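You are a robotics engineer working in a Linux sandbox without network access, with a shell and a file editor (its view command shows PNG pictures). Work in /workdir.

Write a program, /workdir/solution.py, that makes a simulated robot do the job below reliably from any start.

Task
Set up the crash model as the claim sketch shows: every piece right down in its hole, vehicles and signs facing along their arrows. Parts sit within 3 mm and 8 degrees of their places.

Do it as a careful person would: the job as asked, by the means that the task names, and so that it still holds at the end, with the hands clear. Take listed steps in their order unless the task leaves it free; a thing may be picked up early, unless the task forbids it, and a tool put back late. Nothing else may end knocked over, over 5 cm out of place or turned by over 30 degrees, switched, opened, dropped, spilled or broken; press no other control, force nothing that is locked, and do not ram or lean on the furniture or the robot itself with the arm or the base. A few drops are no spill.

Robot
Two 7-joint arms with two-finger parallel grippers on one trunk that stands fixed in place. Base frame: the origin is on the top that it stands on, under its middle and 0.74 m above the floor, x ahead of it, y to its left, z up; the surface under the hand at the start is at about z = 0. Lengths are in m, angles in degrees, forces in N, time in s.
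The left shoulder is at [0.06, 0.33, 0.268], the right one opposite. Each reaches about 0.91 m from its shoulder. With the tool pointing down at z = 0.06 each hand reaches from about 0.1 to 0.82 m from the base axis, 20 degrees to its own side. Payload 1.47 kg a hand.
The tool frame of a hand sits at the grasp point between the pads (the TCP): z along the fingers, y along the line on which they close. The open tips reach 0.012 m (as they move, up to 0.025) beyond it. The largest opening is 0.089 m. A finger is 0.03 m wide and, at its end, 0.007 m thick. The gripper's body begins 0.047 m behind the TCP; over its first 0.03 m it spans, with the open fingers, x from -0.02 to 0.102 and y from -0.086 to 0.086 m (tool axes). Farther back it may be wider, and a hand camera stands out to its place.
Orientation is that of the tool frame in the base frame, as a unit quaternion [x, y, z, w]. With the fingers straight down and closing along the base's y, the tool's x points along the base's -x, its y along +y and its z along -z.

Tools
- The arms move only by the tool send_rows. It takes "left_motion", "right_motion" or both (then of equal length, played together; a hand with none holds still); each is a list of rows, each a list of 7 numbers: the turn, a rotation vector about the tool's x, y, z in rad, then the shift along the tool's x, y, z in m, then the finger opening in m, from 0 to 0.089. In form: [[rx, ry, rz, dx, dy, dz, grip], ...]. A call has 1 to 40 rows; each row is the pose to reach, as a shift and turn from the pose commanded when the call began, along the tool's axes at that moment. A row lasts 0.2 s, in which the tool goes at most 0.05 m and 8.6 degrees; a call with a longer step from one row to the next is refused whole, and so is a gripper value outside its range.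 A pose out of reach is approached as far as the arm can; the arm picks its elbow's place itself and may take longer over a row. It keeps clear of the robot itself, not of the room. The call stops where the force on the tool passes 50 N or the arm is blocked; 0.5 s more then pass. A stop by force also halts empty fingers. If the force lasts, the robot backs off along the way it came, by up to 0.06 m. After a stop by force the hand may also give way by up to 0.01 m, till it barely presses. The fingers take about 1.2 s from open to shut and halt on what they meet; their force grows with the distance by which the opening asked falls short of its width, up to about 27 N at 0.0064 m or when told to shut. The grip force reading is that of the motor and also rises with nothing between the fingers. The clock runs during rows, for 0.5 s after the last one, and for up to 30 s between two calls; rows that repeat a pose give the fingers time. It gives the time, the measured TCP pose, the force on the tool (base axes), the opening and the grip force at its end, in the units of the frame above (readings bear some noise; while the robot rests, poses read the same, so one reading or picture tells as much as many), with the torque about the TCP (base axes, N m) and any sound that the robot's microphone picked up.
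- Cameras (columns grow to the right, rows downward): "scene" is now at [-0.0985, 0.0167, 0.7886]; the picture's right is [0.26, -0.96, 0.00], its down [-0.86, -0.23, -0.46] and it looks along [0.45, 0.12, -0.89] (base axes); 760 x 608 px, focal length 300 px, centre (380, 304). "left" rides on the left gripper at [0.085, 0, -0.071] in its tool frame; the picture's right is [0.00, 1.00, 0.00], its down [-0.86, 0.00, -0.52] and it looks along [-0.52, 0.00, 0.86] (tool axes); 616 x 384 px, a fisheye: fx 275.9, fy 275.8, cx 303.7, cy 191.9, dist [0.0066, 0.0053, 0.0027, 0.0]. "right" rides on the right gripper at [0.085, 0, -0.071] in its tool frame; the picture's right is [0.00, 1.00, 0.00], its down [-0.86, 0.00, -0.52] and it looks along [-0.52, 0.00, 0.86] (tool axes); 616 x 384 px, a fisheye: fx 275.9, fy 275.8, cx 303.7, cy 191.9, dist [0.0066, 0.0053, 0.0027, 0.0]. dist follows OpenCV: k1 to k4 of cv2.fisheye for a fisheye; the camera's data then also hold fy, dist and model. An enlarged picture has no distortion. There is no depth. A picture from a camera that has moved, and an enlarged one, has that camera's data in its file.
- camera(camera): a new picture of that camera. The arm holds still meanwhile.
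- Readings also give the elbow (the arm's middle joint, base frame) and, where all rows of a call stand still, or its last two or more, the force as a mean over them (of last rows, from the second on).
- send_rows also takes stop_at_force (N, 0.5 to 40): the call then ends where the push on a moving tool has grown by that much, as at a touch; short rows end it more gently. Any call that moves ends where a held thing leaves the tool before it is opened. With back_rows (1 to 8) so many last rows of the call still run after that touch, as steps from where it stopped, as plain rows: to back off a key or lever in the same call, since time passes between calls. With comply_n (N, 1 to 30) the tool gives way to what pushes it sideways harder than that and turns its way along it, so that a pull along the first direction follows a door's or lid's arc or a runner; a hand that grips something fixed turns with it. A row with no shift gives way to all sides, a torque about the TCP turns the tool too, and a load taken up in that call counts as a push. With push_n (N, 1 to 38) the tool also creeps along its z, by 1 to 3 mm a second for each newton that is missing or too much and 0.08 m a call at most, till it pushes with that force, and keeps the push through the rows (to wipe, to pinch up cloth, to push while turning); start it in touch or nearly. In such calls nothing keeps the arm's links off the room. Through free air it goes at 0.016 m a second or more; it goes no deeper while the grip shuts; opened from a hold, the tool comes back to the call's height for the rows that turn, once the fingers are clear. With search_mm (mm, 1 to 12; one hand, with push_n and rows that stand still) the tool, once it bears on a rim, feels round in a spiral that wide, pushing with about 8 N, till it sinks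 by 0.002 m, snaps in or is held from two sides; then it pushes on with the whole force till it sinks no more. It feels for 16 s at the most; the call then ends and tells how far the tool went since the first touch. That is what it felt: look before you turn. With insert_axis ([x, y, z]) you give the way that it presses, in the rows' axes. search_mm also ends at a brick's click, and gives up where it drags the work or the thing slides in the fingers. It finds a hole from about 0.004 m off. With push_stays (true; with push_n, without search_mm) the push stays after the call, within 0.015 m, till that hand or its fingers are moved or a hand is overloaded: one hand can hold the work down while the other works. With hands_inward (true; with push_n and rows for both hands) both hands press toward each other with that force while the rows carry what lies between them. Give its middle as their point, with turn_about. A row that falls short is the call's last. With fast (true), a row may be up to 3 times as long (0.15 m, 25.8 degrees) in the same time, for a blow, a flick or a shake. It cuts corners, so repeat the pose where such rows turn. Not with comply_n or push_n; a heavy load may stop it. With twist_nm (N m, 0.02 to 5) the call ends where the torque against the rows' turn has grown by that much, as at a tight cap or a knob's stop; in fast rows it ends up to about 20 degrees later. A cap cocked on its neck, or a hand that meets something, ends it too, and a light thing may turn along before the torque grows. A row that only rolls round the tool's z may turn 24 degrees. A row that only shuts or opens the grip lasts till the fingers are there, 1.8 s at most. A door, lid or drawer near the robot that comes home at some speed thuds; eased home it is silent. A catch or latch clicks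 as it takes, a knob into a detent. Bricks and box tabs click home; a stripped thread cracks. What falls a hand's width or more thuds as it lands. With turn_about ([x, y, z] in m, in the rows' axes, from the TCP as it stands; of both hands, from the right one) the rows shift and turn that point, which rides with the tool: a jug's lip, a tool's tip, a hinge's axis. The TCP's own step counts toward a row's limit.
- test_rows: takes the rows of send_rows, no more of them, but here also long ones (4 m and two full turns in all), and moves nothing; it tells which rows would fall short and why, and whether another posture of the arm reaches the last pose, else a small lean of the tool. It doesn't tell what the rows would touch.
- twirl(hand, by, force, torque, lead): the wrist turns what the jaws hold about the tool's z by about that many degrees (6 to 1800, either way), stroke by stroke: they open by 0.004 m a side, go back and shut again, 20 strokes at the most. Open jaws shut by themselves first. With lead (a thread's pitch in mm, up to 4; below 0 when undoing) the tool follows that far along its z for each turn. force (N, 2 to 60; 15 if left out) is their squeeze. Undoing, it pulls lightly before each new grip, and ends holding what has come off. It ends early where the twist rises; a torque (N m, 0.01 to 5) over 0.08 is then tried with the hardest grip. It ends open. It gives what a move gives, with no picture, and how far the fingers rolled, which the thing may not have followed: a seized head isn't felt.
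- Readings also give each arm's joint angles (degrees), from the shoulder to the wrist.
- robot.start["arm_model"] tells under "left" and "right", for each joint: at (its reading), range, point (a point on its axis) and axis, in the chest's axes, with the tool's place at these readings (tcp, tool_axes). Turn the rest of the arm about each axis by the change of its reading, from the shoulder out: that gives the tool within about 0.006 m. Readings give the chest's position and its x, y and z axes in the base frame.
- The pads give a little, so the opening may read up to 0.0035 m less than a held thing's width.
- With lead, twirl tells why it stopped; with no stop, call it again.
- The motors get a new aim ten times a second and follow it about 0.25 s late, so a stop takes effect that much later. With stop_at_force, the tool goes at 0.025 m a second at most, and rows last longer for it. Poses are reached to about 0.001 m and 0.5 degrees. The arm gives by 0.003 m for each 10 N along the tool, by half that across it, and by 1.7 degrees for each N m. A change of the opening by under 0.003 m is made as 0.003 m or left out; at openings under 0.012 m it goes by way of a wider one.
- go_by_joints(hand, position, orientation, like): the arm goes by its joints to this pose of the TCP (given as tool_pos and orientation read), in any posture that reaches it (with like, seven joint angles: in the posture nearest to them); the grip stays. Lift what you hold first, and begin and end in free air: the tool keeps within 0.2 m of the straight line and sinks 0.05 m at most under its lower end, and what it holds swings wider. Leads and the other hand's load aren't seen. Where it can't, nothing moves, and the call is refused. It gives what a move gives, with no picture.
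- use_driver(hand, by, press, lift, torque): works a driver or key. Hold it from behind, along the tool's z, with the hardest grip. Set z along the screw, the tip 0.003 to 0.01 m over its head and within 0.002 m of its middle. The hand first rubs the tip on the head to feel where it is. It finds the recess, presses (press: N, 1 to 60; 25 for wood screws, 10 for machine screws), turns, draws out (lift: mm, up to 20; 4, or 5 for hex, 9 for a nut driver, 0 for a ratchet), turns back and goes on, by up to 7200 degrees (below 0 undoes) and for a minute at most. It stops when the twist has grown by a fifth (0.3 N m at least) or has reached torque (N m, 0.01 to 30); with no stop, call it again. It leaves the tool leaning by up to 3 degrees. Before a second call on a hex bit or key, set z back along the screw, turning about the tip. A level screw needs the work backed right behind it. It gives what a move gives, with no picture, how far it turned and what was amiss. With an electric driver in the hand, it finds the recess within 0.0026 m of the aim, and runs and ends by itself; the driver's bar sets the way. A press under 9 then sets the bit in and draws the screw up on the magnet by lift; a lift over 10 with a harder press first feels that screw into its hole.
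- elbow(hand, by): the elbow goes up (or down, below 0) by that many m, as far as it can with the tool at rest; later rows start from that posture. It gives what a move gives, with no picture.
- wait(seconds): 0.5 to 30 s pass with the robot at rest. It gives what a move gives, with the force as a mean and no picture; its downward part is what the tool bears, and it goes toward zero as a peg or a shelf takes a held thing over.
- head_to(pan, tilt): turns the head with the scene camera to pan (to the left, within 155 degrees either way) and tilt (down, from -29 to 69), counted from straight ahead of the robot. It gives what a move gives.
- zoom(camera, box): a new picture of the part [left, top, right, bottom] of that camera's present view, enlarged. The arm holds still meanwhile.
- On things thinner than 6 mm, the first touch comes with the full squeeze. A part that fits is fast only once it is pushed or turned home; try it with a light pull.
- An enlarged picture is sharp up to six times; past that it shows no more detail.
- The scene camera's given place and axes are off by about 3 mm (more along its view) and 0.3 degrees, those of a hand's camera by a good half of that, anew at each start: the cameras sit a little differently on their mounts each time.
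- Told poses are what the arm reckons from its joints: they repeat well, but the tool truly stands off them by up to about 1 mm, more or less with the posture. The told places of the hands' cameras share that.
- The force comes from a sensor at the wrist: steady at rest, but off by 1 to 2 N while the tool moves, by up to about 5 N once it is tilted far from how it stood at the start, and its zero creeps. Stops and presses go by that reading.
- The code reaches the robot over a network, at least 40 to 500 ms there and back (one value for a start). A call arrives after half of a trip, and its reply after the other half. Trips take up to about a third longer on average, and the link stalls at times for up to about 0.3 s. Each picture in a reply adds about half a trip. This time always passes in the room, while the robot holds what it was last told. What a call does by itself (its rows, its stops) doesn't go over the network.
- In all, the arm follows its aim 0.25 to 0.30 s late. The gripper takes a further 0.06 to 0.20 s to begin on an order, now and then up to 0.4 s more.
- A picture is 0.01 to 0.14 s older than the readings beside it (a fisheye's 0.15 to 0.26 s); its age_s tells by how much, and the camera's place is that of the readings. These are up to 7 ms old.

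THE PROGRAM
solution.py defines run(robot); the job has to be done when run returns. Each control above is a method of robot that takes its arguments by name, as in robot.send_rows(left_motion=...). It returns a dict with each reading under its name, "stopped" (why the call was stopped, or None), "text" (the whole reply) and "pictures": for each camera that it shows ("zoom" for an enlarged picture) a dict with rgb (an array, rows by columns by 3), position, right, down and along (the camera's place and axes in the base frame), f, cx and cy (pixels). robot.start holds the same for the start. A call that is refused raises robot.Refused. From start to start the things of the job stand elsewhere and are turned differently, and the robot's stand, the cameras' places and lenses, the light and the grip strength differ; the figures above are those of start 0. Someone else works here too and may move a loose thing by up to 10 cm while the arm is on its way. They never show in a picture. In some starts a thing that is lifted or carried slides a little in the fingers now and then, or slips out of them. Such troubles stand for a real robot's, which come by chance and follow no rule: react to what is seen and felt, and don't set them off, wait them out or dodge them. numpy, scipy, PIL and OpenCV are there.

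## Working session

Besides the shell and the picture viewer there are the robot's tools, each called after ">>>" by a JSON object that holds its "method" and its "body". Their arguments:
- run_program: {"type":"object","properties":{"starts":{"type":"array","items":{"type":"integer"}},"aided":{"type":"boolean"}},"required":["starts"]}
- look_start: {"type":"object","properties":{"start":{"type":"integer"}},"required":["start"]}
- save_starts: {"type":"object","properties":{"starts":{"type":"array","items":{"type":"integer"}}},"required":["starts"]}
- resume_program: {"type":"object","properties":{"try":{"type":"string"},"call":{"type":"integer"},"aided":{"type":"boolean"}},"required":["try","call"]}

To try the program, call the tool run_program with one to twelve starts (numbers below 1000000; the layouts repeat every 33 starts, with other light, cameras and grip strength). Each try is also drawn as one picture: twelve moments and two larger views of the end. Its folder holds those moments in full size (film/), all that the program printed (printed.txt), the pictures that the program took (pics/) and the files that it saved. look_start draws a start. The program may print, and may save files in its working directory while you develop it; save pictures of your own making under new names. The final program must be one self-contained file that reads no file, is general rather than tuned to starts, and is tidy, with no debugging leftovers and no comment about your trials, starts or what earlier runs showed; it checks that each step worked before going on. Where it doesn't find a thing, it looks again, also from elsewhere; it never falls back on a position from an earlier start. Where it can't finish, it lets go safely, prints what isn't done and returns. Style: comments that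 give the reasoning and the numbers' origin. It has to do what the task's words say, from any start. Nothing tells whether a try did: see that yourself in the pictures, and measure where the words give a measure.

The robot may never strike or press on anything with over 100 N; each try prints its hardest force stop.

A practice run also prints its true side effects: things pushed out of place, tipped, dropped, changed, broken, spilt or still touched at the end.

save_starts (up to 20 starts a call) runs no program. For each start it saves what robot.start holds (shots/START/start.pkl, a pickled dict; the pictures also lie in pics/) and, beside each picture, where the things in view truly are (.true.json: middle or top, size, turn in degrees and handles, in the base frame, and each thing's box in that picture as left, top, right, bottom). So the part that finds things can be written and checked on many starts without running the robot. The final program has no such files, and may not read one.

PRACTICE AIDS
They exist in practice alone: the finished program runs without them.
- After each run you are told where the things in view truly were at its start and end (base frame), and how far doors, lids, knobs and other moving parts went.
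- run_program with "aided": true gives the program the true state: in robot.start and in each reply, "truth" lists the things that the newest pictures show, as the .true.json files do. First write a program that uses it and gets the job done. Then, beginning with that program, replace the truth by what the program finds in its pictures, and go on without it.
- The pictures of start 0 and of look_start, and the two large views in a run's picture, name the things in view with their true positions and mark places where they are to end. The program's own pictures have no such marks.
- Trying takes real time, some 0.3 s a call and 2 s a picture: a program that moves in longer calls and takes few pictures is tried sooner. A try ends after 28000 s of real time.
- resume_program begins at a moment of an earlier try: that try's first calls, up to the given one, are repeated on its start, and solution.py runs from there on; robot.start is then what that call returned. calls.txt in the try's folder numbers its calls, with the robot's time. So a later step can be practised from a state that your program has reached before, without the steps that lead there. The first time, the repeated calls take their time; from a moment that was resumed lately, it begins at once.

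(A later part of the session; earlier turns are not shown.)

```bash
cd /workdir; cat src/g_arm.py; cat dev/t20.py dev/t23.py dev/lib.py
```

```text
# ---------------------------------------------------------------- moving and looking

class Setback(Exception):
    """A step didn't work; the job goes on from what is known now."""


class NoWay(Setback):
    """An arm can't get to a pose; it stands in free air."""


class Rig:
    """The robot: its latest readings, its two arms and its cameras."""

    def __init__(self, robot, world):
        self.robot, self.world, self.state = robot, world, dict(robot.start)
        self.arms = {hand: Arm(self, hand) for hand in SIDES}
        self.gains = {camera: np.ones(3) for camera in ("scene", *SIDES)}
        self.lenses, self.scene_error = dict(robot.start["pictures"]), np.zeros(3)
        self.at_rest = True

    def call(self, control, **arguments):
        try:
            reply = getattr(self.robot, control)(**arguments)
        except self.robot.Refused as refusal:
            raise Setback(f"{control} was refused: {refusal}") from refusal
        self.state.update(reply)
        for arm in self.arms.values():
            if arm.load:
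                arm.hold(arm.load, arm.held)
        if reply.get("stopped"):  #dbg
            log("  stopped:", control, reply["stopped"])  #dbg
        return reply

    def rest(self):
        """Lets the arms come to rest. They trail their aim, and a picture is up to 0.26 s older than its readings."""
        if not self.at_rest:
            self.call("wait", seconds=0.5)
            self.at_rest = True
            for arm in self.arms.values():
                arm.take_bearings()

    def turn_head(self, pan):
        self.call("head_to", pan=pan, tilt=62)
        self.lenses["scene"] = self.call("camera", camera="scene")["pictures"]["scene"]

    def look(self, camera, point, focal):
        """A picture about a point, enlarged to that focal length (px), with all known things expected in it."""
        self.rest()
        lens = self.lenses[camera]
        size = np.array(lens["rgb"].shape[1::-1])
        if camera == "scene":
            local = carry(inverse(camera_pose(lens)), point)
            offset = local[:2] / local[2]
        else:
            local = carry(inverse(self.arms[camera].tool @ CAMERA), point)
            offset = unit(local[:2]) * np.arctan2(norm(local[:2]), local[2])        # a fisheye maps angles
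        half = size / 2 * min(lens["f"] / focal, 1)
        middle = np.clip(lens["f"] * offset + (lens["cx"], lens["cy"]), half, size - half)
        box_ = [int(edge) for edge in (*(middle - half), *(middle + half))]
        picture = self.call("zoom", camera=camera, box=box_)["pictures"]["zoom"]
        error = self.scene_error if camera == "scene" else self.arms[camera].tool[:3, :3] @ self.arms[camera].camera_error
        view = View(picture, shifted(camera_pose(picture), error), self.gains[camera])
        view.name = camera
        view.body = [(TRUNK, pose())] + [part for arm in self.arms.values() for part in arm.parts(camera)]
        self.expect(view)
        keep(self, view, picture)  #dbg
        return view

    def expect(self, view, *but):
        """Readies a view for measuring some things: all the others are expected."""
        view.expect(view.body + [(thing.shape, thing.T) for thing in self.world.known(but)])
        return view


def camera_pose(picture):
    axes = np.column_stack([picture["right"], picture["down"], picture["along"]])
    return pose(Rotation.from_matrix(axes).as_matrix(), picture["position"])


def between(A, B, shares):
    """Poses on the straight way from A to B."""
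    shares = np.asarray(shares, float)[:, None]
    return pose(A[:3, :3] @ turn(shares * turn_of(A[:3, :3].T @ B[:3, :3])), A[:3, 3] + shares * (B[:3, 3] - A[:3, 3]))


def are_near(A, B):
    return norm(A[:3, 3] - B[:3, 3]) < 0.03 and angle_between(A, B) < 17 * DEG


def backed(T, distance):
    """A tool pose drawn back along its fingers."""
    return shifted(T, -np.asarray(distance)[..., None] * T[..., :3, 2])


class Arm:
    def __init__(self, rig, hand):
        self.rig, self.hand = rig, hand
        self.aim, self.grip = self.tool, FULLY_OPEN     # what was last commanded
        self.camera_error = np.zeros(3)
        self.load, self.held = None, None               # the piece in the fingers, and its pose in the tool
        self.ruled_out = []                             # tool poses that this arm has failed to reach
        # The robot keeps its links well clear of the shoulders, and no row leads behind the mast.
        self.keep_out = [Block(pose(position=shoulder(name)), (r, r, 0.095), r)
                         for name in SIDES for r in [0.1 if name == hand else 0.135]]
        self.keep_out.append(Block(pose(position=-0.58 * X), (0.5, 0.2, 1)))

    @property
    def tool(self):
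        state = self.rig.state
        return pose(Rotation.from_quat(state[f"{self.hand}_orientation"]).as_matrix(), state[f"{self.hand}_tool_pos"])

    @property
    def joints(self):
        return np.radians(self.rig.state[f"{self.hand}_joint angles"])

    @property
    def gap(self):
        return self.rig.state[f"{self.hand}_finger_gap"]

    @property
    def other(self):
        return next(arm for arm in self.rig.arms.values() if arm is not self)

    def hold(self, piece, held):
        self.load, self.held, piece.T = piece, held, self.tool @ held

    def parts(self, camera):
        """What of this arm can show in a camera's picture."""
        gripper = gripper_shape(round(self.gap / MM), camera != self.hand), self.tool
        return [gripper] if camera == self.hand else [gripper, (arm_shape(forward(self.hand, self.joints)[1]), pose())]

    def robot_blocks(self):
        """The rest of the robot, as obstacles."""
        tool, balls = forward(self.other.hand, self.other.joints)
        links = [rod(balls[a], balls[b], LINK_RADII[a]) for a, b in ((0, 2), (3, 4), (4, 9), (10, 11), (11, 14))]
        return TRUNK_BLOCKS + links + [Block(tool @ pose(position=(0.025, 0, -0.06)), (0.08, 0.087, 0.085))]

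    def posture(self, T, obstacles):
        """The most comfortable joint angles for a tool pose, and their cost; None if it can't be had.

        Postures with the elbow up and the wrist unflipped can all be reached from each other by rows.
        """
        q = arm_postures(self.hand, T)
        q = q[(np.abs(q[:, 2]) < 75 * DEG) & (q[:, 3] < 170 * DEG) & (np.abs(q[:, 4]) < 115 * DEG)]
        if not len(q) or any(are_near(T, failed) for failed in self.ruled_out):
            return None, np.inf
        links = forward(self.hand, q)[1][:, BEYOND_ELBOW]
        room = clearance(obstacles + self.keep_out, links, LINK_RADII[BEYOND_ELBOW], 0.06)
        slack = np.minimum(q - JOINT_LOW, JOINT_HIGH - q)
        cost = (q[:, 2] / 0.8) ** 2 + (q[:, 4] / 1.8) ** 2 + np.exp(-slack / (12 * DEG)) @ (2, 2, 2, 2, 2, 2, 6)
        cost += 2 * np.exp(-(q[:, 3] - 40 * DEG) / (12 * DEG))        # a stretched arm gives and can't follow
        cost += np.where(room > 8 * MM, 0.03 / np.maximum(room, MM) - 0.5, np.inf)
        return (q[np.argmin(cost)], cost.min()) if np.isfinite(cost.min()) else (None, np.inf)

    def rows(self, poses):
        steps = inverse(self.aim) @ np.array(poses)
        turns = turn_of(steps[:, :3, :3])
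        for k in range(1, len(turns)):        # past half a turn, a rotation vector must not flip round
            options = turns[k] + np.array([[0], [-2 * np.pi], [2 * np.pi]]) * unit(turns[k])
            turns[k] = options[np.argmin(norm(options - turns[k - 1]))]
        return {f"{self.hand}_motion": np.column_stack([turns, steps[:, :3, 3], np.full(len(steps), self.grip)]).tolist()}

    def send(self, poses, grip=None, **options):
        """Goes through these poses, a row for each; tells whether the last one was reached."""
        self.grip = self.grip if grip is None else float(np.clip(grip, 0, FULLY_OPEN))
        reply = self.rig.call("send_rows", **self.rows(poses), **options)
        self.rig.at_rest = False
        miss, twist = norm((self.tool - poses[-1])[:3, 3]), angle_between(self.tool, poses[-1])
        arrived = not reply["stopped"] and miss < 7 * MM and twist < 3 * DEG        # it may still trail by some mm
        self.aim = poses[-1] if arrived else self.tool
        if not arrived and "push_n" not in options:  #dbg
            log("  missed by %.1f mm %.1f deg" % (miss / MM, twist / DEG), np.degrees(self.joints).round())  #dbg
        return arrived

    def take_bearings(self):
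        """Rows count from the commanded pose, which a resting tool misses by about 0.4 mm at random.

        Meeting the reading part way averages that out; a larger gap means that the command was lost track of.
        """
        close = norm((self.tool - self.aim)[:3, 3]) < 1.2 * MM and angle_between(self.tool, self.aim) < DEG
        if not close:  #dbg
            log("  bearings", self.hand, (self.tool - self.aim)[:3, 3] / MM, "%.1f deg" % (angle_between(self.tool, self.aim) / DEG))  #dbg
        self.aim = between(self.aim, self.tool, [0.4 if close else 1])[0]

    def line(self, T, grip=None, step=0.04, **options):
        count = max(norm(T[:3, 3] - self.aim[:3, 3]) / step, angle_between(self.aim, T) / (8 * DEG))
        count = int(np.clip(np.ceil(count), 1, 40))
        return self.send(between(self.aim, T, np.arange(1, count + 1) / count), grip, **options)

    def fingers(self, opening):
        self.send([self.aim], opening)

    def route(self, q_from, q_to):
        """Tool poses along the straight way in joint space, raised where things are in the way; or None."""
        count = int(np.abs(q_to - q_from).max() / (3 * DEG)) + 3
        tools, balls = forward(self.hand, np.linspace(q_from, q_to, count))
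        points, room = gripper_balls(round(self.grip / MM), False)
        if self.load:
            points = np.vstack([points, carry(self.held, self.load.shape.corners)])
            room = np.pad(room, (0, len(points) - len(room)))
        points = np.concatenate([carry(tools, points), balls[:, -5:]], 1)
        room = np.concatenate([room, LINK_RADII[-5:]])
        things, lift = self.rig.world.obstacles([self.load]), np.zeros(count)
        if not self.load:        # an empty hand also keeps over anything that has been moved unseen
            things.append(Block(pose(), (2, 2, 0.085)))
        tight = np.arange(count)
        while len(tight):        # 25 mm is more than the arm cuts off a corner at these speeds
            tight = tight[clearance(things, points[tight] + lift[tight, None, None] * Z, room) < 25 * MM]
            lift[tight] += 0.01
            if lift.max() > 0.35:
                return None
        way = np.concatenate([[0], np.cumsum(norm(np.diff(tools[:, :3, 3], axis=0)))])
        lift = (lift - np.maximum(np.abs(way - way[:, None]) - 0.03, 0)).max(1)
        raised = np.concatenate([points, balls[:, BEYOND_ELBOW][:, :-5]], 1) + lift[:, None, None] * Z
        room = clearance(self.robot_blocks(), raised, np.concatenate([room, LINK_RADII[BEYOND_ELBOW][:-5]]))
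        if room.min() < min(room[0] - 3 * MM, room[-1] - 3 * MM, 0.015):
            return None
        return shifted(tools, lift[:, None] * Z)

    def routes(self, q):
        """Ways to a posture: straight, by way of the arm folded up, or by way of its parking pose."""
        yield self.route(self.joints, q)
        middle = (self.joints + q) / 2 * [1, 0, 0, 0, 0, 0, 1]
        folded = [middle + np.radians([lean, 0, 0, 115, 0, 65, 0]) for lean in (0, 25, -25, 50, -50, 80, -80)]
        for halfway in (*folded, self.parking_posture):
            legs = self.route(self.joints, halfway), self.route(halfway, q)
            if legs[0] is not None and legs[1] is not None:
                yield np.concatenate(legs)

    def in_rows(self, way):
        """Thins closely spaced poses out to rows as long as allowed (0.05 m, 8.6 degrees)."""
        dense = [self.aim]
        for T in way:
            count = int(max(norm(T[:3, 3] - dense[-1][:3, 3]) / 0.008, angle_between(T, dense[-1]) / (1.5 * DEG))) + 1
            dense += list(between(dense[-1], T, np.arange(1, count + 1) / count))
        rows = [dense[0]]
        for before, T in zip(dense, dense[1:]):
            if norm(T[:3, 3] - rows[-1][:3, 3]) > 0.045 or angle_between(T, rows[-1]) > 7.8 * DEG:
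                rows.append(before)
        return np.array(rows[1:] + [dense[-1]])

    def can_follow(self, way, then=()):
        """Asks the robot whether it would get through a way, and through some poses after it."""
        sparse = way[np.linspace(len(way) - 1, 0, min(len(way), 40 - len(then))).astype(int)[::-1]]
        try:
            text = self.rig.call("test_rows", **self.rows([*sparse, *then]))["text"]
        except Setback:        # too long to be tested, and so to be a good way
            return False
        if "fall short" in text:  #dbg
            log("  test of", len(sparse), "+", len(then), re.sub(r"(\d+, )+", "..", text)[:200])  #dbg
        return "fall short" not in text

    def follow(self, way):
        for part in np.array_split(way, (len(way) - 1) // 21 + 1):        # 21 rows turn by less than half a turn
            within_a_row = norm((part[0] - self.aim)[:3, 3]) < 0.049 and angle_between(part[0], self.aim) < 8.5 * DEG
            if not ((within_a_row or self.line(part[0])) and self.send(part)):
                return False
        return True

    def travel(self, T, grip=None, then=()):
        """Goes to a tool pose in free air, such that the poses `then` can be reached from there."""
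        self.grip = self.grip if grip is None else min(grip, FULLY_OPEN)
        obstacles = self.rig.world.obstacles([self.load]) + self.robot_blocks()
        q, _ = self.posture(T, obstacles)
        for attempt in range(2 * (q is not None)):
            ways = islice((self.in_rows([*way, T]) for way in self.routes(q) if way is not None), 3)
            way = next((way for way in ways if self.can_follow(way, then)), None)
            arrived = way is not None and self.follow(way)
            self.check_load()
            if arrived:
                log("  posture off", np.degrees(self.joints - q).round(), "links %.0f mm" % (clearance(obstacles, forward(self.hand, self.joints)[1][BEYOND_ELBOW], LINK_RADII[BEYOND_ELBOW], 0.1) / MM))  #dbg
                return
            if attempt == 0 and not self.unwind(obstacles) and way is None:
                break
        self.ruled_out += [T] * (T is not self.parking_pose)
        raise NoWay("the arm can't get there")

    def unwind(self, obstacles):
        """Where rows have led the arm into an awkward posture, it rises and takes a comfortable one; tells if it did."""
        q, _ = self.posture(self.tool, obstacles)
        if q is not None and np.abs(q - self.joints).max() < 35 * DEG:
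            return False
        self.line(shifted(self.tool, Z * np.clip(0.25 - self.tool[2, 3], 0, 0.12)), stop_at_force=10)
        for T in between(self.tool, self.parking_pose, (0, 0.3, 0.6, 1)):
            q, _ = self.posture(T, obstacles)
            if q is not None:
                with suppress(Setback):
                    self.rig.call("go_by_joints", hand=self.hand, position=T[:3, 3].tolist(),
                                  orientation=Rotation.from_matrix(T[:3, :3]).as_quat().tolist(), like=np.degrees(q).tolist())
                    self.aim, self.rig.at_rest = self.tool, False
                    log("  unwound", np.degrees(self.joints).round())  #dbg
                    return True
        return False

    def check_load(self):
        """Shut fingers that have met tell that the piece has slipped out."""
        if self.load:
            self.rig.rest()
            if self.gap < 2 * MM:
                piece, self.load = self.load, None
                piece.lose()
                raise Setback(f"the {piece.kind} slipped out")

    @cached_property
    def parking_pose(self):
        """High up and to its own side, where it hides little and is out of the other arm's way."""
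        side = SIDES[self.hand]
        return pose(turn(Z * side * 45 * DEG) @ np.diag([1, -1, -1]), (0.27, 0.54 * side, 0.46))

    @cached_property
    def parking_posture(self):
        return self.posture(self.parking_pose, [])[0]

    @property
    def parked(self):
        return norm(self.tool[:3, 3] - self.parking_pose[:3, 3]) < 0.02

    def park(self):
        if not self.parked:
            self.travel(self.parking_pose)
exec(open('/workdir/dev/t16.py').read().split("if __name__")[0])
W=pickle.load(open('runs/012_start1/world.pkl','rb'))
def at(run,n):
    rig,v=restore(run,n); w=rig.world; w.places=[Place(w.board,T,k) for h,T,k in W['places']]
    for p in w.pieces:
        for pl in w.places:
            if p.T is not None and pl.kind==p.kind and norm((p.T-pl.T)[:3,3])<0.003: p.place=pl
    for h,(k,held) in v.d['held'].items():
        if k:
            a=rig.arms[h]; p=min((p for p in w.pieces if p.kind==k),key=lambda p:norm((p.T-a.tool@held)[:3,3])); a.hold(p,held); a.grip=0
    return rig,v
if __name__=='__main__':
  for run,n,i in (('013_start1',86,6),('013_start13',32,0)):
    rig,v=at(run,n); w=rig.world; piece=w.pieces[i]; piece.measured=True
    p=Planner(rig).plan(piece); print(desc(p)); arm=p.arm; T=backed(piece.T@p.grip,STANDOFF)
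    q,c=arm.posture(T,w.obstacles()+arm.robot_blocks()); print(np.degrees(arm.joints).round(),np.degrees(q).round(),c,T[:3,3],T[:3,2])
    tools,balls=forward(arm.hand,np.linspace(arm.joints,q,10)); pts,room=gripper_balls(89,False)
    print((clearance(w.obstacles(),carry(tools,pts),room)/MM).round()); print([(clearance([b],carry(tools,pts),room,.1).min()/MM).round() for b in arm.robot_blocks()]); print([(clearance([b],balls[:,4:],LINK_RADII[4:],.1).min()/MM).round() for b in arm.robot_blocks()])
exec(open('/workdir/dev/t16.py').read().split("if __name__")[0])
rig=world_of(sys.argv[1]); w=rig.world
for p in w.known(): print(p.kind,(p.centre/MM).round(),'%.2f'%p.T[2,2], '%.0f'%(yaw_of(p.T)/DEG))
piece=w.pieces[int(sys.argv[2])]; pl=Planner(rig)
print(len(pl.own_places(piece)))
s=Search(rig,piece); print(len(s.grips))
rows=[]
for g,grip in enumerate(s.grips):
    t=s.taking(g)
    if np.isfinite(t.min()):
        tool=piece.T@grip.poses[np.argmin(t)]
        rows.append((t.min()+s.extra[g],grip.width/MM,tool[:3,2].round(2),[round(s.reaching(a,g),1) for a in s.arms],passage(s.obstacles,tool,grip.width,TO_TAKE)))
for r in sorted(rows,key=lambda r:r[0])[:25]: print(r)
import glob,sys,pickle,os
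def source(upto='z'):
    return ''.join(open(f).read() for f in sorted(glob.glob('/workdir/src/*.py')) if os.path.basename(f)[0]<=upto)
exec(compile(source(),'/workdir/all.py','exec'))
open('/workdir/all.py','w').write(source())
np.set_printoptions(precision=3,suppress=True,linewidth=170)
sys.path.insert(0,'/workdir/dev')
from mont import mont
NAMES={'model car':'car','model pickup':'pickup','model van':'van','model bus':'bus','impact marker':'marker','model hydrant':'hydrant','model barrel':'barrel','stop sign':'stop sign','speed limit sign':'speed sign','school sign':'school sign','model tree':'tree','model street lamp':'lamp'}
def cam_of(p): return pose(Rotation.from_matrix(np.column_stack([p['right'],p['down'],p['along']])).as_matrix(),p['position'])
def overlay(view,items,scale=1,crop=None,flip=True,reach=3,plain=False):
    im=np.clip(view.rgb,0,255).astype(np.uint8)[:,:,::-1].copy()
    im=(255*(im/255.)**0.75).astype(np.uint8)
    im=cv2.resize(im,None,fx=scale,fy=scale,interpolation=cv2.INTER_CUBIC)
    allp=[]
    for shape,T in items:
        pts,n,tg,w,inner=view.edges(shape,T,reach)
        px=view.project(carry(T,pts))[0]
        for p,t,ww,nn in zip(px,tg,w,n):
            ok=ww>0.25 and abs((p-t)@nn)<1.3
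            q=(p+0.5)*scale-0.5
            cv2.circle(im,(int(q[0]*16),int(q[1]*16)),12,(0,255,0) if ok else (255,0,255),-1,cv2.LINE_AA,4)
        allp.append(view.project(carry(T,shape.corners))[0])
    if crop:
        p=allp[0]; c=((p.min(0)+p.max(0))/2*scale).astype(int); h=int((p.max(0)-p.min(0)).max()*scale*0.58)+4
        im=cv2.getRectSubPix(im,(2*h,2*h),(float(c[0]),float(c[1]))); im=cv2.resize(im,(crop,crop),interpolation=cv2.INTER_AREA if 2*h>crop else cv2.INTER_CUBIC)
    return im[::-1,::-1].copy() if flip else im
import json,time
def rect(v,T,xr,yr,s):
    P=grid(np.arange(yr[1],yr[0],-1/s)-.5/s,np.arange(xr[0],xr[1],1/s)+.5/s,[0])[:,[1,0,2]]*MM
    uv,d=v.project(carry(T,P)); n=int(round((xr[1]-xr[0])*s))
    return cv2.remap(v.rgb,uv.reshape(-1,n,2).astype(np.float32),None,cv2.INTER_LINEAR)
def loadpic(path):
    j=json.load(open(path+'.json')); j={k:(np.array(v) if isinstance(v,list) else v) for k,v in j.items()}; j['rgb']=cv2.imread(path+'.png')[:,:,::-1].copy(); return j
def wire(v,items,gamma=0.6):
    im=np.clip(v.rgb,0,255).astype(np.uint8)[:,:,::-1].copy(); im=(255*(im/255.)**gamma).astype(np.uint8)
    for sh,T in items:
        for so in sh.solids:
            px,d=v.project(carry(T,so.corners))
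            if d.min()>0.012: cv2.polylines(im,[cv2.convexHull((px*16).astype(np.int32))],True,(0,255,0),1,cv2.LINE_AA,4)
    return im
def log(*a): print(*a)
def keep(*a): pass
class FakeRobot:
    class Refused(Exception): pass
    def __init__(s,st): s.start=st
def restore(run,n):
    """rig and view as they were at picture n of a run"""
    d=pickle.load(open('/workdir/runs/%s/v%03d.pkl'%(run,n),'rb')); d['pic']['rgb']=cv2.imdecode(d['pic']['rgb'],1)
    w=World(); rig=Rig(FakeRobot(dict(d['state'],pictures={})),w); w.middle=d['middle']
    for t,(k,T,m) in zip([w.board,*w.holders,w.sketch,w.leaflet,*w.pieces],d['things']): t.T,t.measured=T,m
    v=View(d['pic'],d['camera'],d['gain']); v.name=d['name']; v.body=[(TRUNK,pose())]+[p for a in rig.arms.values() for p in a.parts(v.name)]
    rig.expect(v); v.d=d
    return rig,v
def truth(n):
    out=[]
    for cam in ('scene','left','right'):
        j=json.load(open('/workdir/shots/%d/pics/000_%s.true.json'%(n%33,cam)))
        for t in (j if isinstance(j,list) else j['things']):
            if not any(t['name']==o['name'] and norm(np.array(t['centre'])-o['centre'])<1e-3 for o in out): out.append(t)
    return out
```

```bash
cd /workdir; cat src/i_survey.py
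```

```text
# ---------------------------------------------------------------- taking stock

# Large pieces are looked for first: once found, they can't be taken for smaller ones.
SEARCH_ORDER = [(*VEHICLES, "tree"), (*SIGNS, "marker", "barrel", "lamp"), ("hydrant",)]
SURE = 0.5     # least trust in a sighting


class Survey:
    """Finds the things on the desk and keeps track of them."""

    def __init__(self, rig):
        self.rig, self.world = rig, rig.world
        self.mirages = []       # (kind, place) where a close look showed no such piece

    def take_stock(self):
        world = self.world
        for arm in self.rig.arms.values():        # straight up first: nothing is known of the desk yet
            arm.line(shifted(arm.aim, np.array([-0.05, 0, 0.12])))
        self.park()
        self.find_furnishings([world.board, world.sketch, world.leaflet, *world.holders])
        if world.board.T is None or world.sketch.T is None:
            raise Setback("the board or the sketch is not to be seen")
        pairs = [[world.board], [world.sketch, world.leaflet], world.holders]
        world.middle = np.median([np.mean([thing.T[1, 3] for thing in pair]) for pair in pairs
                                  if all(thing.T is not None for thing in pair)])
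        seen = world.board.T
        for arm in self.rig.arms.values():
            self.calibrate(arm)
            arm.park()
        error = (world.board.T - seen)[:3, 3]        # the head's camera is off by what a hand's finds the board moved
        if norm(error) < 0.02:
            self.rig.scene_error = error
            for thing in world.known([world.board]):
                thing.T = flat_pose(thing, *(thing.T[:3, 3] + error)[:2], yaw_of(thing.T))
        self.read_sketch()
        self.complete()

    def park(self):
        for arm in self.rig.arms.values():
            arm.park()

    def wide_views(self):
        """Ever other views of the desk as a whole."""
        for pan in (None, 0, 25, -25):
            if pan is not None:
                self.rig.turn_head(pan)
            yield self.rig.look("scene", np.array([0.3, self.world.middle + (pan or 0) * 0.01, 0]), 480)
        for hand, side in SIDES.items():
            yield self.rig.look(hand, np.array([0.35, 0.3 * side, 0]), 330)

    def find_furnishings(self, missing):
        """Finds the board, stands or holders, wherever they are on the desk; tells whether all were found."""
        for view in self.wide_views():
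            for thing in list(missing):
                T, share = find_flat(self.rig.expect(view, thing), thing, self.world.ground(thing))
                log(thing.kind, None if T is None else (T[:3, 3] / MM, "yaw %.1f share %.2f" % (yaw_of(T) / DEG, share)))  #dbg
                if share > 0.5:
                    self.world.shift(thing, T)
                    missing = [other for other in missing if other is not thing]
                    if thing is self.world.board:
                        self.balance(view)
            if not missing:
                return True
        return False

    def check_furnishings(self):
        """Clears the view and finds again whichever of the board, holders and stands has been moved."""
        self.park()
        world, view = self.world, next(self.wide_views())
        moved = []
        for thing in world.known(world.pieces):
            T, share = fit_flat(self.rig.expect(view, thing), thing, thing.T, (5, 3, 2), 4 * MM)
            log("  still there?", thing.kind, "%.2f" % share, (T - thing.T)[:3, 3] / MM)  #dbg
            if share < 0.35:
                moved.append(thing)
        if moved:
            self.find_furnishings(moved)

    def balance(self, view):
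        """Takes the colour cast out of a view, and of that camera's later ones."""
        gain = colour_cast(self.rig.expect(view, self.world.board), self.world.board.T)
        if gain is not None:
            self.rig.gains[view.name] = self.rig.gains[view.name] * gain
            view.tint(gain)

    def calibrate(self, arm):
        """Measures how a hand's camera sits on its mount.

        Where the pads show gives that across the line of sight, the board's known height along it.
        """
        board = self.world.board
        self.go_and_see(arm, board.T[:3, 3], 0.3)
        view = self.rig.look(arm.hand, carry(arm.tool, Z * 0.02), 520)
        T, board_share = fit_edges(BOARD, board.T, self.rig.expect(view, board), stiffness(0.01, 2 * DEG), (16, 8, 4, 3))
        self.balance(view)
        view.expect([])
        pads, share = fit_edges(Shape(finger_parts(arm.gap)[:4]), arm.tool, view, stiffness(2 * MM, 0.05 * DEG), (14, 8, 4, 3))
        if min(share, board_share) > 0.4:
            error, sight = arm.tool[:3, 3] - pads[:3, 3], carry(arm.tool, Z * 0.005) - view.origin
            error += sight * (BOARD_TOP - T[2, 3] - error[2]) / sight[2]
            arm.camera_error = arm.tool[:3, :3].T @ error
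            board.T = flat_pose(board, *(T[:3, 3] + error)[:2], yaw_of(T))
        log("pads", arm.hand, arm.camera_error / MM, "shares %.2f %.2f" % (share, board_share), board.T[:3, 3] / MM)  #dbg

    def read_sketch(self):
        """Reads the sketch with the scene camera or, where that leaves doubt, with a hand's."""
        sketch = self.world.sketch
        middle = carry(sketch.T @ MAP, np.zeros(3))
        for camera in ("scene", "right", "left"):
            if camera != "scene":
                self.go_and_see(self.rig.arms[camera], middle, 0.36, (50, 35, 65), towards=-sketch.T[:3, 1])
            view = self.rig.look(camera, middle, 1200 if camera == "scene" else 450)
            T = fit_edges(SKETCH, sketch.T, self.rig.expect(view, sketch), stiffness(0.01, 2 * DEG), (12, 8, 5, 3, 3))[0]
            self.world.places = read_sketch(view, T, self.world.board)
            self.park()
            if self.world.places:
                return
        raise Setback("the sketch can't be read")

    def viewpoints(self, arm, point, distance, heights, towards):
        """Tool poses from which the hand's camera has a free sight of a point, the handiest first.

        `heights` are elevations in degrees, in order of preference; `towards` is a preferred side.
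        """
        obstacles = self.world.obstacles() + arm.robot_blocks()
        points, room = gripper_balls(round(FULLY_OPEN / MM), False)
        options = []
        for rank, azimuth in product(range(len(heights)), np.arange(0, 360, 30) * DEG):
            elevation = heights[rank] * DEG
            outward = np.array([np.cos(azimuth) * np.cos(elevation), np.sin(azimuth) * np.cos(elevation), np.sin(elevation)])
            right = np.array([np.sin(azimuth), -np.cos(azimuth), 0])
            T = pose(np.column_stack([right, np.cross(right, outward), -outward]), point + distance * outward) @ inverse(CAMERA)
            cost = arm.posture(T, obstacles)[1]
            if np.isfinite(cost) and clearance(obstacles, carry(T, points), room) > 0.025:
                sight = point + np.arange(0.055, distance, 0.01)[:, None] * outward
                hidden = clearance(obstacles, sight) < 0.012
                options.append((cost + 0.5 * rank + 4 * hidden + 0.3 * angle_between(T, arm.tool) - 4 * outward @ towards, T))
        return [T for _, T in sorted(options, key=lambda option: option[0])]

    def go_and_see(self, arm, point, distance, heights=(65, 80, 50), towards=np.zeros(3)):
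        arm.other.park()
        for T in self.viewpoints(arm, point, distance, heights, towards)[:4]:
            try:
                return arm.travel(T, FULLY_OPEN)
            except NoWay:
                continue
        raise NoWay("no viewpoint can be reached")

    def send_a_camera(self, point, distance, **wishes):
        """Brings the handier arm's camera to see a point; gives that arm, or None."""
        for arm in sorted(self.rig.arms.values(), key=lambda arm: -point[1] * SIDES[arm.hand] - 0.1 * arm.other.parked):
            try:
                self.go_and_see(arm, point, distance, **wishes)
                return arm
            except NoWay:
                continue
        return None

    def lost(self):
        return [piece for piece in self.world.pieces if piece.T is None]

    def spot(self, views, any_way=False, sure=SURE):
        """Looks for the lost pieces in some views."""
        ground = self.world.ground()
        for kinds in SEARCH_ORDER:
            found = [sighting for kind in kinds if any(piece.kind == kind for piece in self.lost()) for view in views
                     for sighting in sightings(self.rig.expect(view), kind, ground, self.world.on_desk, any_way)]
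            found = [sighting for sighting in found if sighting.trust > sure + 0.15 * sum(
                kind == sighting.kind and norm(place - sighting.centre) < 0.02 for kind, place in self.mirages)]
            for sighting in sorted(found, key=lambda sighting: -sighting.merit):
                piece = next((piece for piece in self.lost() if piece.kind == sighting.kind), None)
                if piece:
                    self.rig.expect(sighting.view)        # what has been found since may explain it
                    sighting.weigh()
                    if sighting.trust > sure and all(norm(other.centre - sighting.centre) > 0.018
                                                     for other in self.world.known() if other in self.world.pieces):
                        piece.T, piece.measured, piece.place = sighting.T, False, None
                        log("  found", piece.kind, sighting.view.name, "%.2f" % sighting.trust, (piece.centre / MM).round(), "up %.2f" % piece.T[2, 2])  #dbg

    def search(self):
        """Searches the desk till no piece is lost: from the head, then by hand where the head can't see.

        A second round looks at everything by hand, also for pieces that lean on something.
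        """
        desk = grid(np.arange(-0.04, 0.62, 0.02), self.world.middle + np.arange(-0.6, 0.61, 0.02), (0.025,))
        desk = desk[self.world.on_desk(desk)]
        self.check_furnishings()
        views = [self.rig.look("scene", np.array([x, self.world.middle + y, 0]), 1600)
                 for x, y in product((0.07, 0.25, 0.47), (-0.45, -0.15, 0.15, 0.45))]
        self.spot(views)
        self.spot(views)        # with most things explained, the faint ones stand out
        for thorough in (False, True):
            unseen = desk if thorough else self.beyond(desk, views)
            while self.lost() and len(unseen):
                crowd = norm(unseen[:, None] - unseen) < 0.11
                near = crowd[np.argmax(crowd.sum(1))]
                point = unseen[near].mean(0)
                unseen = unseen[~near]
                arm = self.send_a_camera(point, 0.38)
                if arm:
                    view = self.rig.look(arm.hand, point, 720)
                    self.spot([view], thorough, SURE - 0.1 * thorough)
                    unseen = self.beyond(unseen, [view])
            if not thorough:
                self.spot(views, True)

    def beyond(self, points, views):
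        """Those points round which no view would show a whole piece."""
        for view in views:
            around = points[:, None] + 0.025 * np.array([X, -X, Y, -Y]) + 0.03 * Z
            points = points[~self.rig.expect(view).shows(*view.project(around)).all(1)]
        return points

    def examine(self, piece, view, reach=0.045):
        """Measures a piece in a close view, against the poses and kinds that it could be taken for.

        Tells whether it is there, within `reach` of where it was thought to be.
        """
        ground, centre = self.world.ground(), piece.centre
        self.rig.expect(view, piece)
        kinds = SIGNS if piece.kind in SIGNS and not piece.measured else [piece.kind]
        found = [rival for kind in kinds for rival in with_rivals(Sighting(view, kind, ground, piece.T), ground)]
        if not piece.measured or found[0].trust < 0.75:
            for kind in kinds:
                found += with_rivals(Sighting(view, kind, ground, drawn_to_colours(view, kind, piece.T)), ground)
                found += sightings(view, kind, ground, lambda points: norm((points - centre)[:, :2]) < reach, True, 2)
        best = max(found, key=lambda sighting: sighting.merit)
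        if piece.measured and found[0].merit > 0.85 * best.merit:        # a near tie is no reason to doubt what was seen before
            best = found[0]
        log("  examined", piece.kind, "as", best.kind, "%.2f" % best.trust, (best.centre / MM).round(1), "moved %.1f" % (norm(best.centre - centre) / MM), "up %.2f gap %.1f" % (best.T[2, 2], best.gap / MM), "plain" if best.plain else "")  #dbg
        if best.kind != piece.kind or best.trust < SURE:
            return False
        rivals = [other.merit for other in found if other.kind != best.kind or norm(other.T[:3, 2] - best.T[:3, 2]) > 0.6
                  or (not is_round(best.kind) and angle_between(other.T, best.T) > 0.6)]
        log("    rival %.2f" % (max(rivals, default=0) / best.merit))  #dbg
        same = piece.measured and norm(best.centre - centre) < 6 * MM and best is found[0]
        piece.T, piece.measured = self.trued(best), same or (best.plain and max(rivals, default=0) < 0.8 * best.merit)
        for place in self.world.free_places(piece.kind):
            off = inverse(place.T) @ piece.T
            if piece.measured and norm(off[:3, 3]) < 5 * MM and off[2, 2] > 0.98 and (is_round(piece.kind) or off[0, 0] > 0.98):
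                self.accept(piece, place, view)
        return True

    def trued(self, sighting):
        """A piece that seems nearly upright is so exactly, and a round one in a hole is turned as the hole is."""
        T, shape, ground = sighting.T, SHAPES[sighting.kind], self.world.ground()
        if T[2, 2] < np.cos(8 * DEG):
            return T
        yaw, doubt = yaw_of(T), 5 * DEG
        if is_round(sighting.kind) and ground.seated(T):
            slab = self.world.slab_under(T[:3, 3])
            yaw, doubt = yaw_of(min(slab.T @ holes_of(slab), key=lambda hole: norm((hole - T)[:3, 3]))), 0.2 * DEG
        upright, share = fit_edges(shape, pose(turn(Z * yaw), T[:3, 3]), sighting.view, stiffness(4 * MM, (0.2 * DEG, 0.2 * DEG, doubt)),
                                   sighting.view.reaches(T[:3, 3], 1.5, 1, 0.7), gap_below=ground.gap_below(shape))
        log("    trued %.2f -> %.2f" % (sighting.share, share), (upright - T)[:3, 3] / MM)  #dbg
        return upright if share > sighting.share - 0.12 else T

    def sits_in(self, piece, place, view):
        """Whether a piece shows right down in a place, and not back to front.

        The peg ties it to the hole, so how far it shows from there gives its height.
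        """
        self.rig.expect(view, piece)
        prior, reaches = stiffness((0.3 * MM, 0.3 * MM, 4 * MM), 2 * DEG), view.reaches(place.T[:3, 3], 3, 2, 1.2, 0.6)
        T, share = fit_edges(piece.shape, place.T, view, prior, reaches)
        off = inverse(place.T) @ T
        log("  sits?", piece.kind, view.name, "share %.2f" % share, off[:3, 3] / MM, turn_of(off[:3, :3]) / DEG)  #dbg
        if piece.kind in VEHICLES and fit_edges(piece.shape, place.T @ HALF_TURN, view, prior, reaches)[1] > share + 0.05:
            return False
        if piece.kind in SIGNS and printed_side(view, T) < 0:
            return False
        off_turn = np.arccos(min(off[2, 2], 1)) if is_round(piece.kind) else angle_between(T, place.T)
        return share > 0.55 and norm(off[:2, 3]) < 2 * MM and abs(off[2, 3]) < 2.5 * MM and off_turn < 6 * DEG

    def accept(self, piece, place, view):
        """Counts a piece as being in a place if a view shows it there; tells whether it does."""
        if not self.sits_in(piece, place, view):
            return False
        piece.T, piece.measured, piece.place = place.T, True, place.drawn if place.kind else None
        return True

    def review(self):
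        """Checks from the head that all that has been placed is still there. What is in doubt gets a close look."""
        self.check_furnishings()
        board, unchecked = self.world.board, [piece for piece in self.world.pieces if piece.place]
        for corner in grid((-0.08, 0.08), (-0.06, 0.06), (0.03,)):
            view = self.rig.look("scene", carry(board.T, corner), 1800)
            if self.refit(board, view, 4 * MM):
                unchecked = [piece for piece in unchecked if not (self.shows_whole(piece, view) and self.sits_in(piece, piece.place, view))]
        for piece in unchecked:
            piece.measured, piece.place = False, None
        self.complete()

    def shows_whole(self, piece, view):
        return self.rig.expect(view, piece).shows(*view.project(carry(piece.T, piece.shape.corners)), 8).mean() > 0.7

    def close_up(self, arm, piece, margin=0.03):
        """A picture of a piece with a margin round it, as far as the camera can enlarge (sixfold)."""
        self.rig.rest()
        distance = norm(piece.centre - carry(arm.tool, CAMERA[:3, 3]))
        return self.rig.look(arm.hand, piece.centre, min(1600, 308 * distance / (piece.shape.radius + margin)))

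    def in_sight(self, arm, piece):
        """Whether a hand's camera, where it is, has a good view of a piece."""
        camera = arm.tool @ CAMERA
        sight = piece.centre - camera[:3, 3]
        way = camera[:3, 3] + sight * np.linspace(0, 1, 40)[:, None]
        fingers = gripper_shape(round(arm.gap / MM), False)
        rays = (carry(piece.T, piece.shape.corners) - camera[:3, 3]) @ arm.tool[:3, :3]
        return (norm(sight) < 0.36 and unit(sight) @ camera[:3, 2] > np.cos(30 * DEG)
                and clearance(self.world.obstacles([piece]) + TRUNK_BLOCKS, way[:-4]) > 0.01
                and not np.isfinite(fingers.cast(CAMERA[:3, 3], rays)[0]).any())

    def confirm(self, piece, attempt):
        """Looks closely at a piece, each attempt from another side, and at what else is in doubt there."""
        side = np.zeros(3) if attempt == 0 else turn(Z * attempt * 110 * DEG) @ X
        if piece.kind in SIGNS and piece.T[2, 2] > 0.7:        # a sign that stands is best seen from before or behind
            side += 0.7 * piece.T[:3, 0] * np.sign(piece.T[0, 0] * -1)
        arm = self.send_a_camera(piece.centre, 0.25, heights=(55, 70, 45), towards=side)
        if arm is None:
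            return self.give_up_on(piece)
        for other in self.world.pieces:
            if other.T is not None and not other.measured and (other is piece or self.in_sight(arm, other)):
                view = self.close_up(arm, other)
                self.refit_slabs(view)
                if not self.examine(other, view) and other is piece:
                    self.give_up_on(piece)
                    self.spot([view], True)

    def give_up_on(self, piece):
        """The piece isn't where it was thought to be. Only a surer sighting there will count from now on."""
        self.mirages.append((piece.kind, piece.centre))
        piece.lose()

    def refit(self, slab, view, doubt):
        """Corrects the board or a holder by what shows of it in a view; tells whether that fits."""
        T, share = fit_flat(self.rig.expect(view, slab), slab, slab.T, (24, 12, 6, 4, 3), doubt)
        log("    refit", slab.kind, "share %.2f" % share, (T - slab.T)[:3, 3] / MM, turn_of(T[:3, :3] @ slab.T[:3, :3].T) / DEG)  #dbg
        if share > 0.55:
            slab.T = T
            for piece in self.world.pieces:
                if piece.place:
                    piece.T = piece.place.T
        return share > 0.55

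    def refit_slabs(self, view):
        for slab in self.world.slabs():
            if len(self.rig.expect(view, slab).outline(slab.shape, slab.T, 100)[0]) > 25:
                self.refit(slab, view, 4 * MM)

    def complete(self):
        """Searches and looks till every piece is known for sure, or three rounds are spent."""
        for attempt in range(3):
            if self.lost():
                self.search()
            for piece in sorted(self.world.pieces, key=lambda piece: 0 if piece.T is None else -piece.centre[1]):
                if piece.T is not None and not piece.measured:
                    self.confirm(piece, attempt)
```

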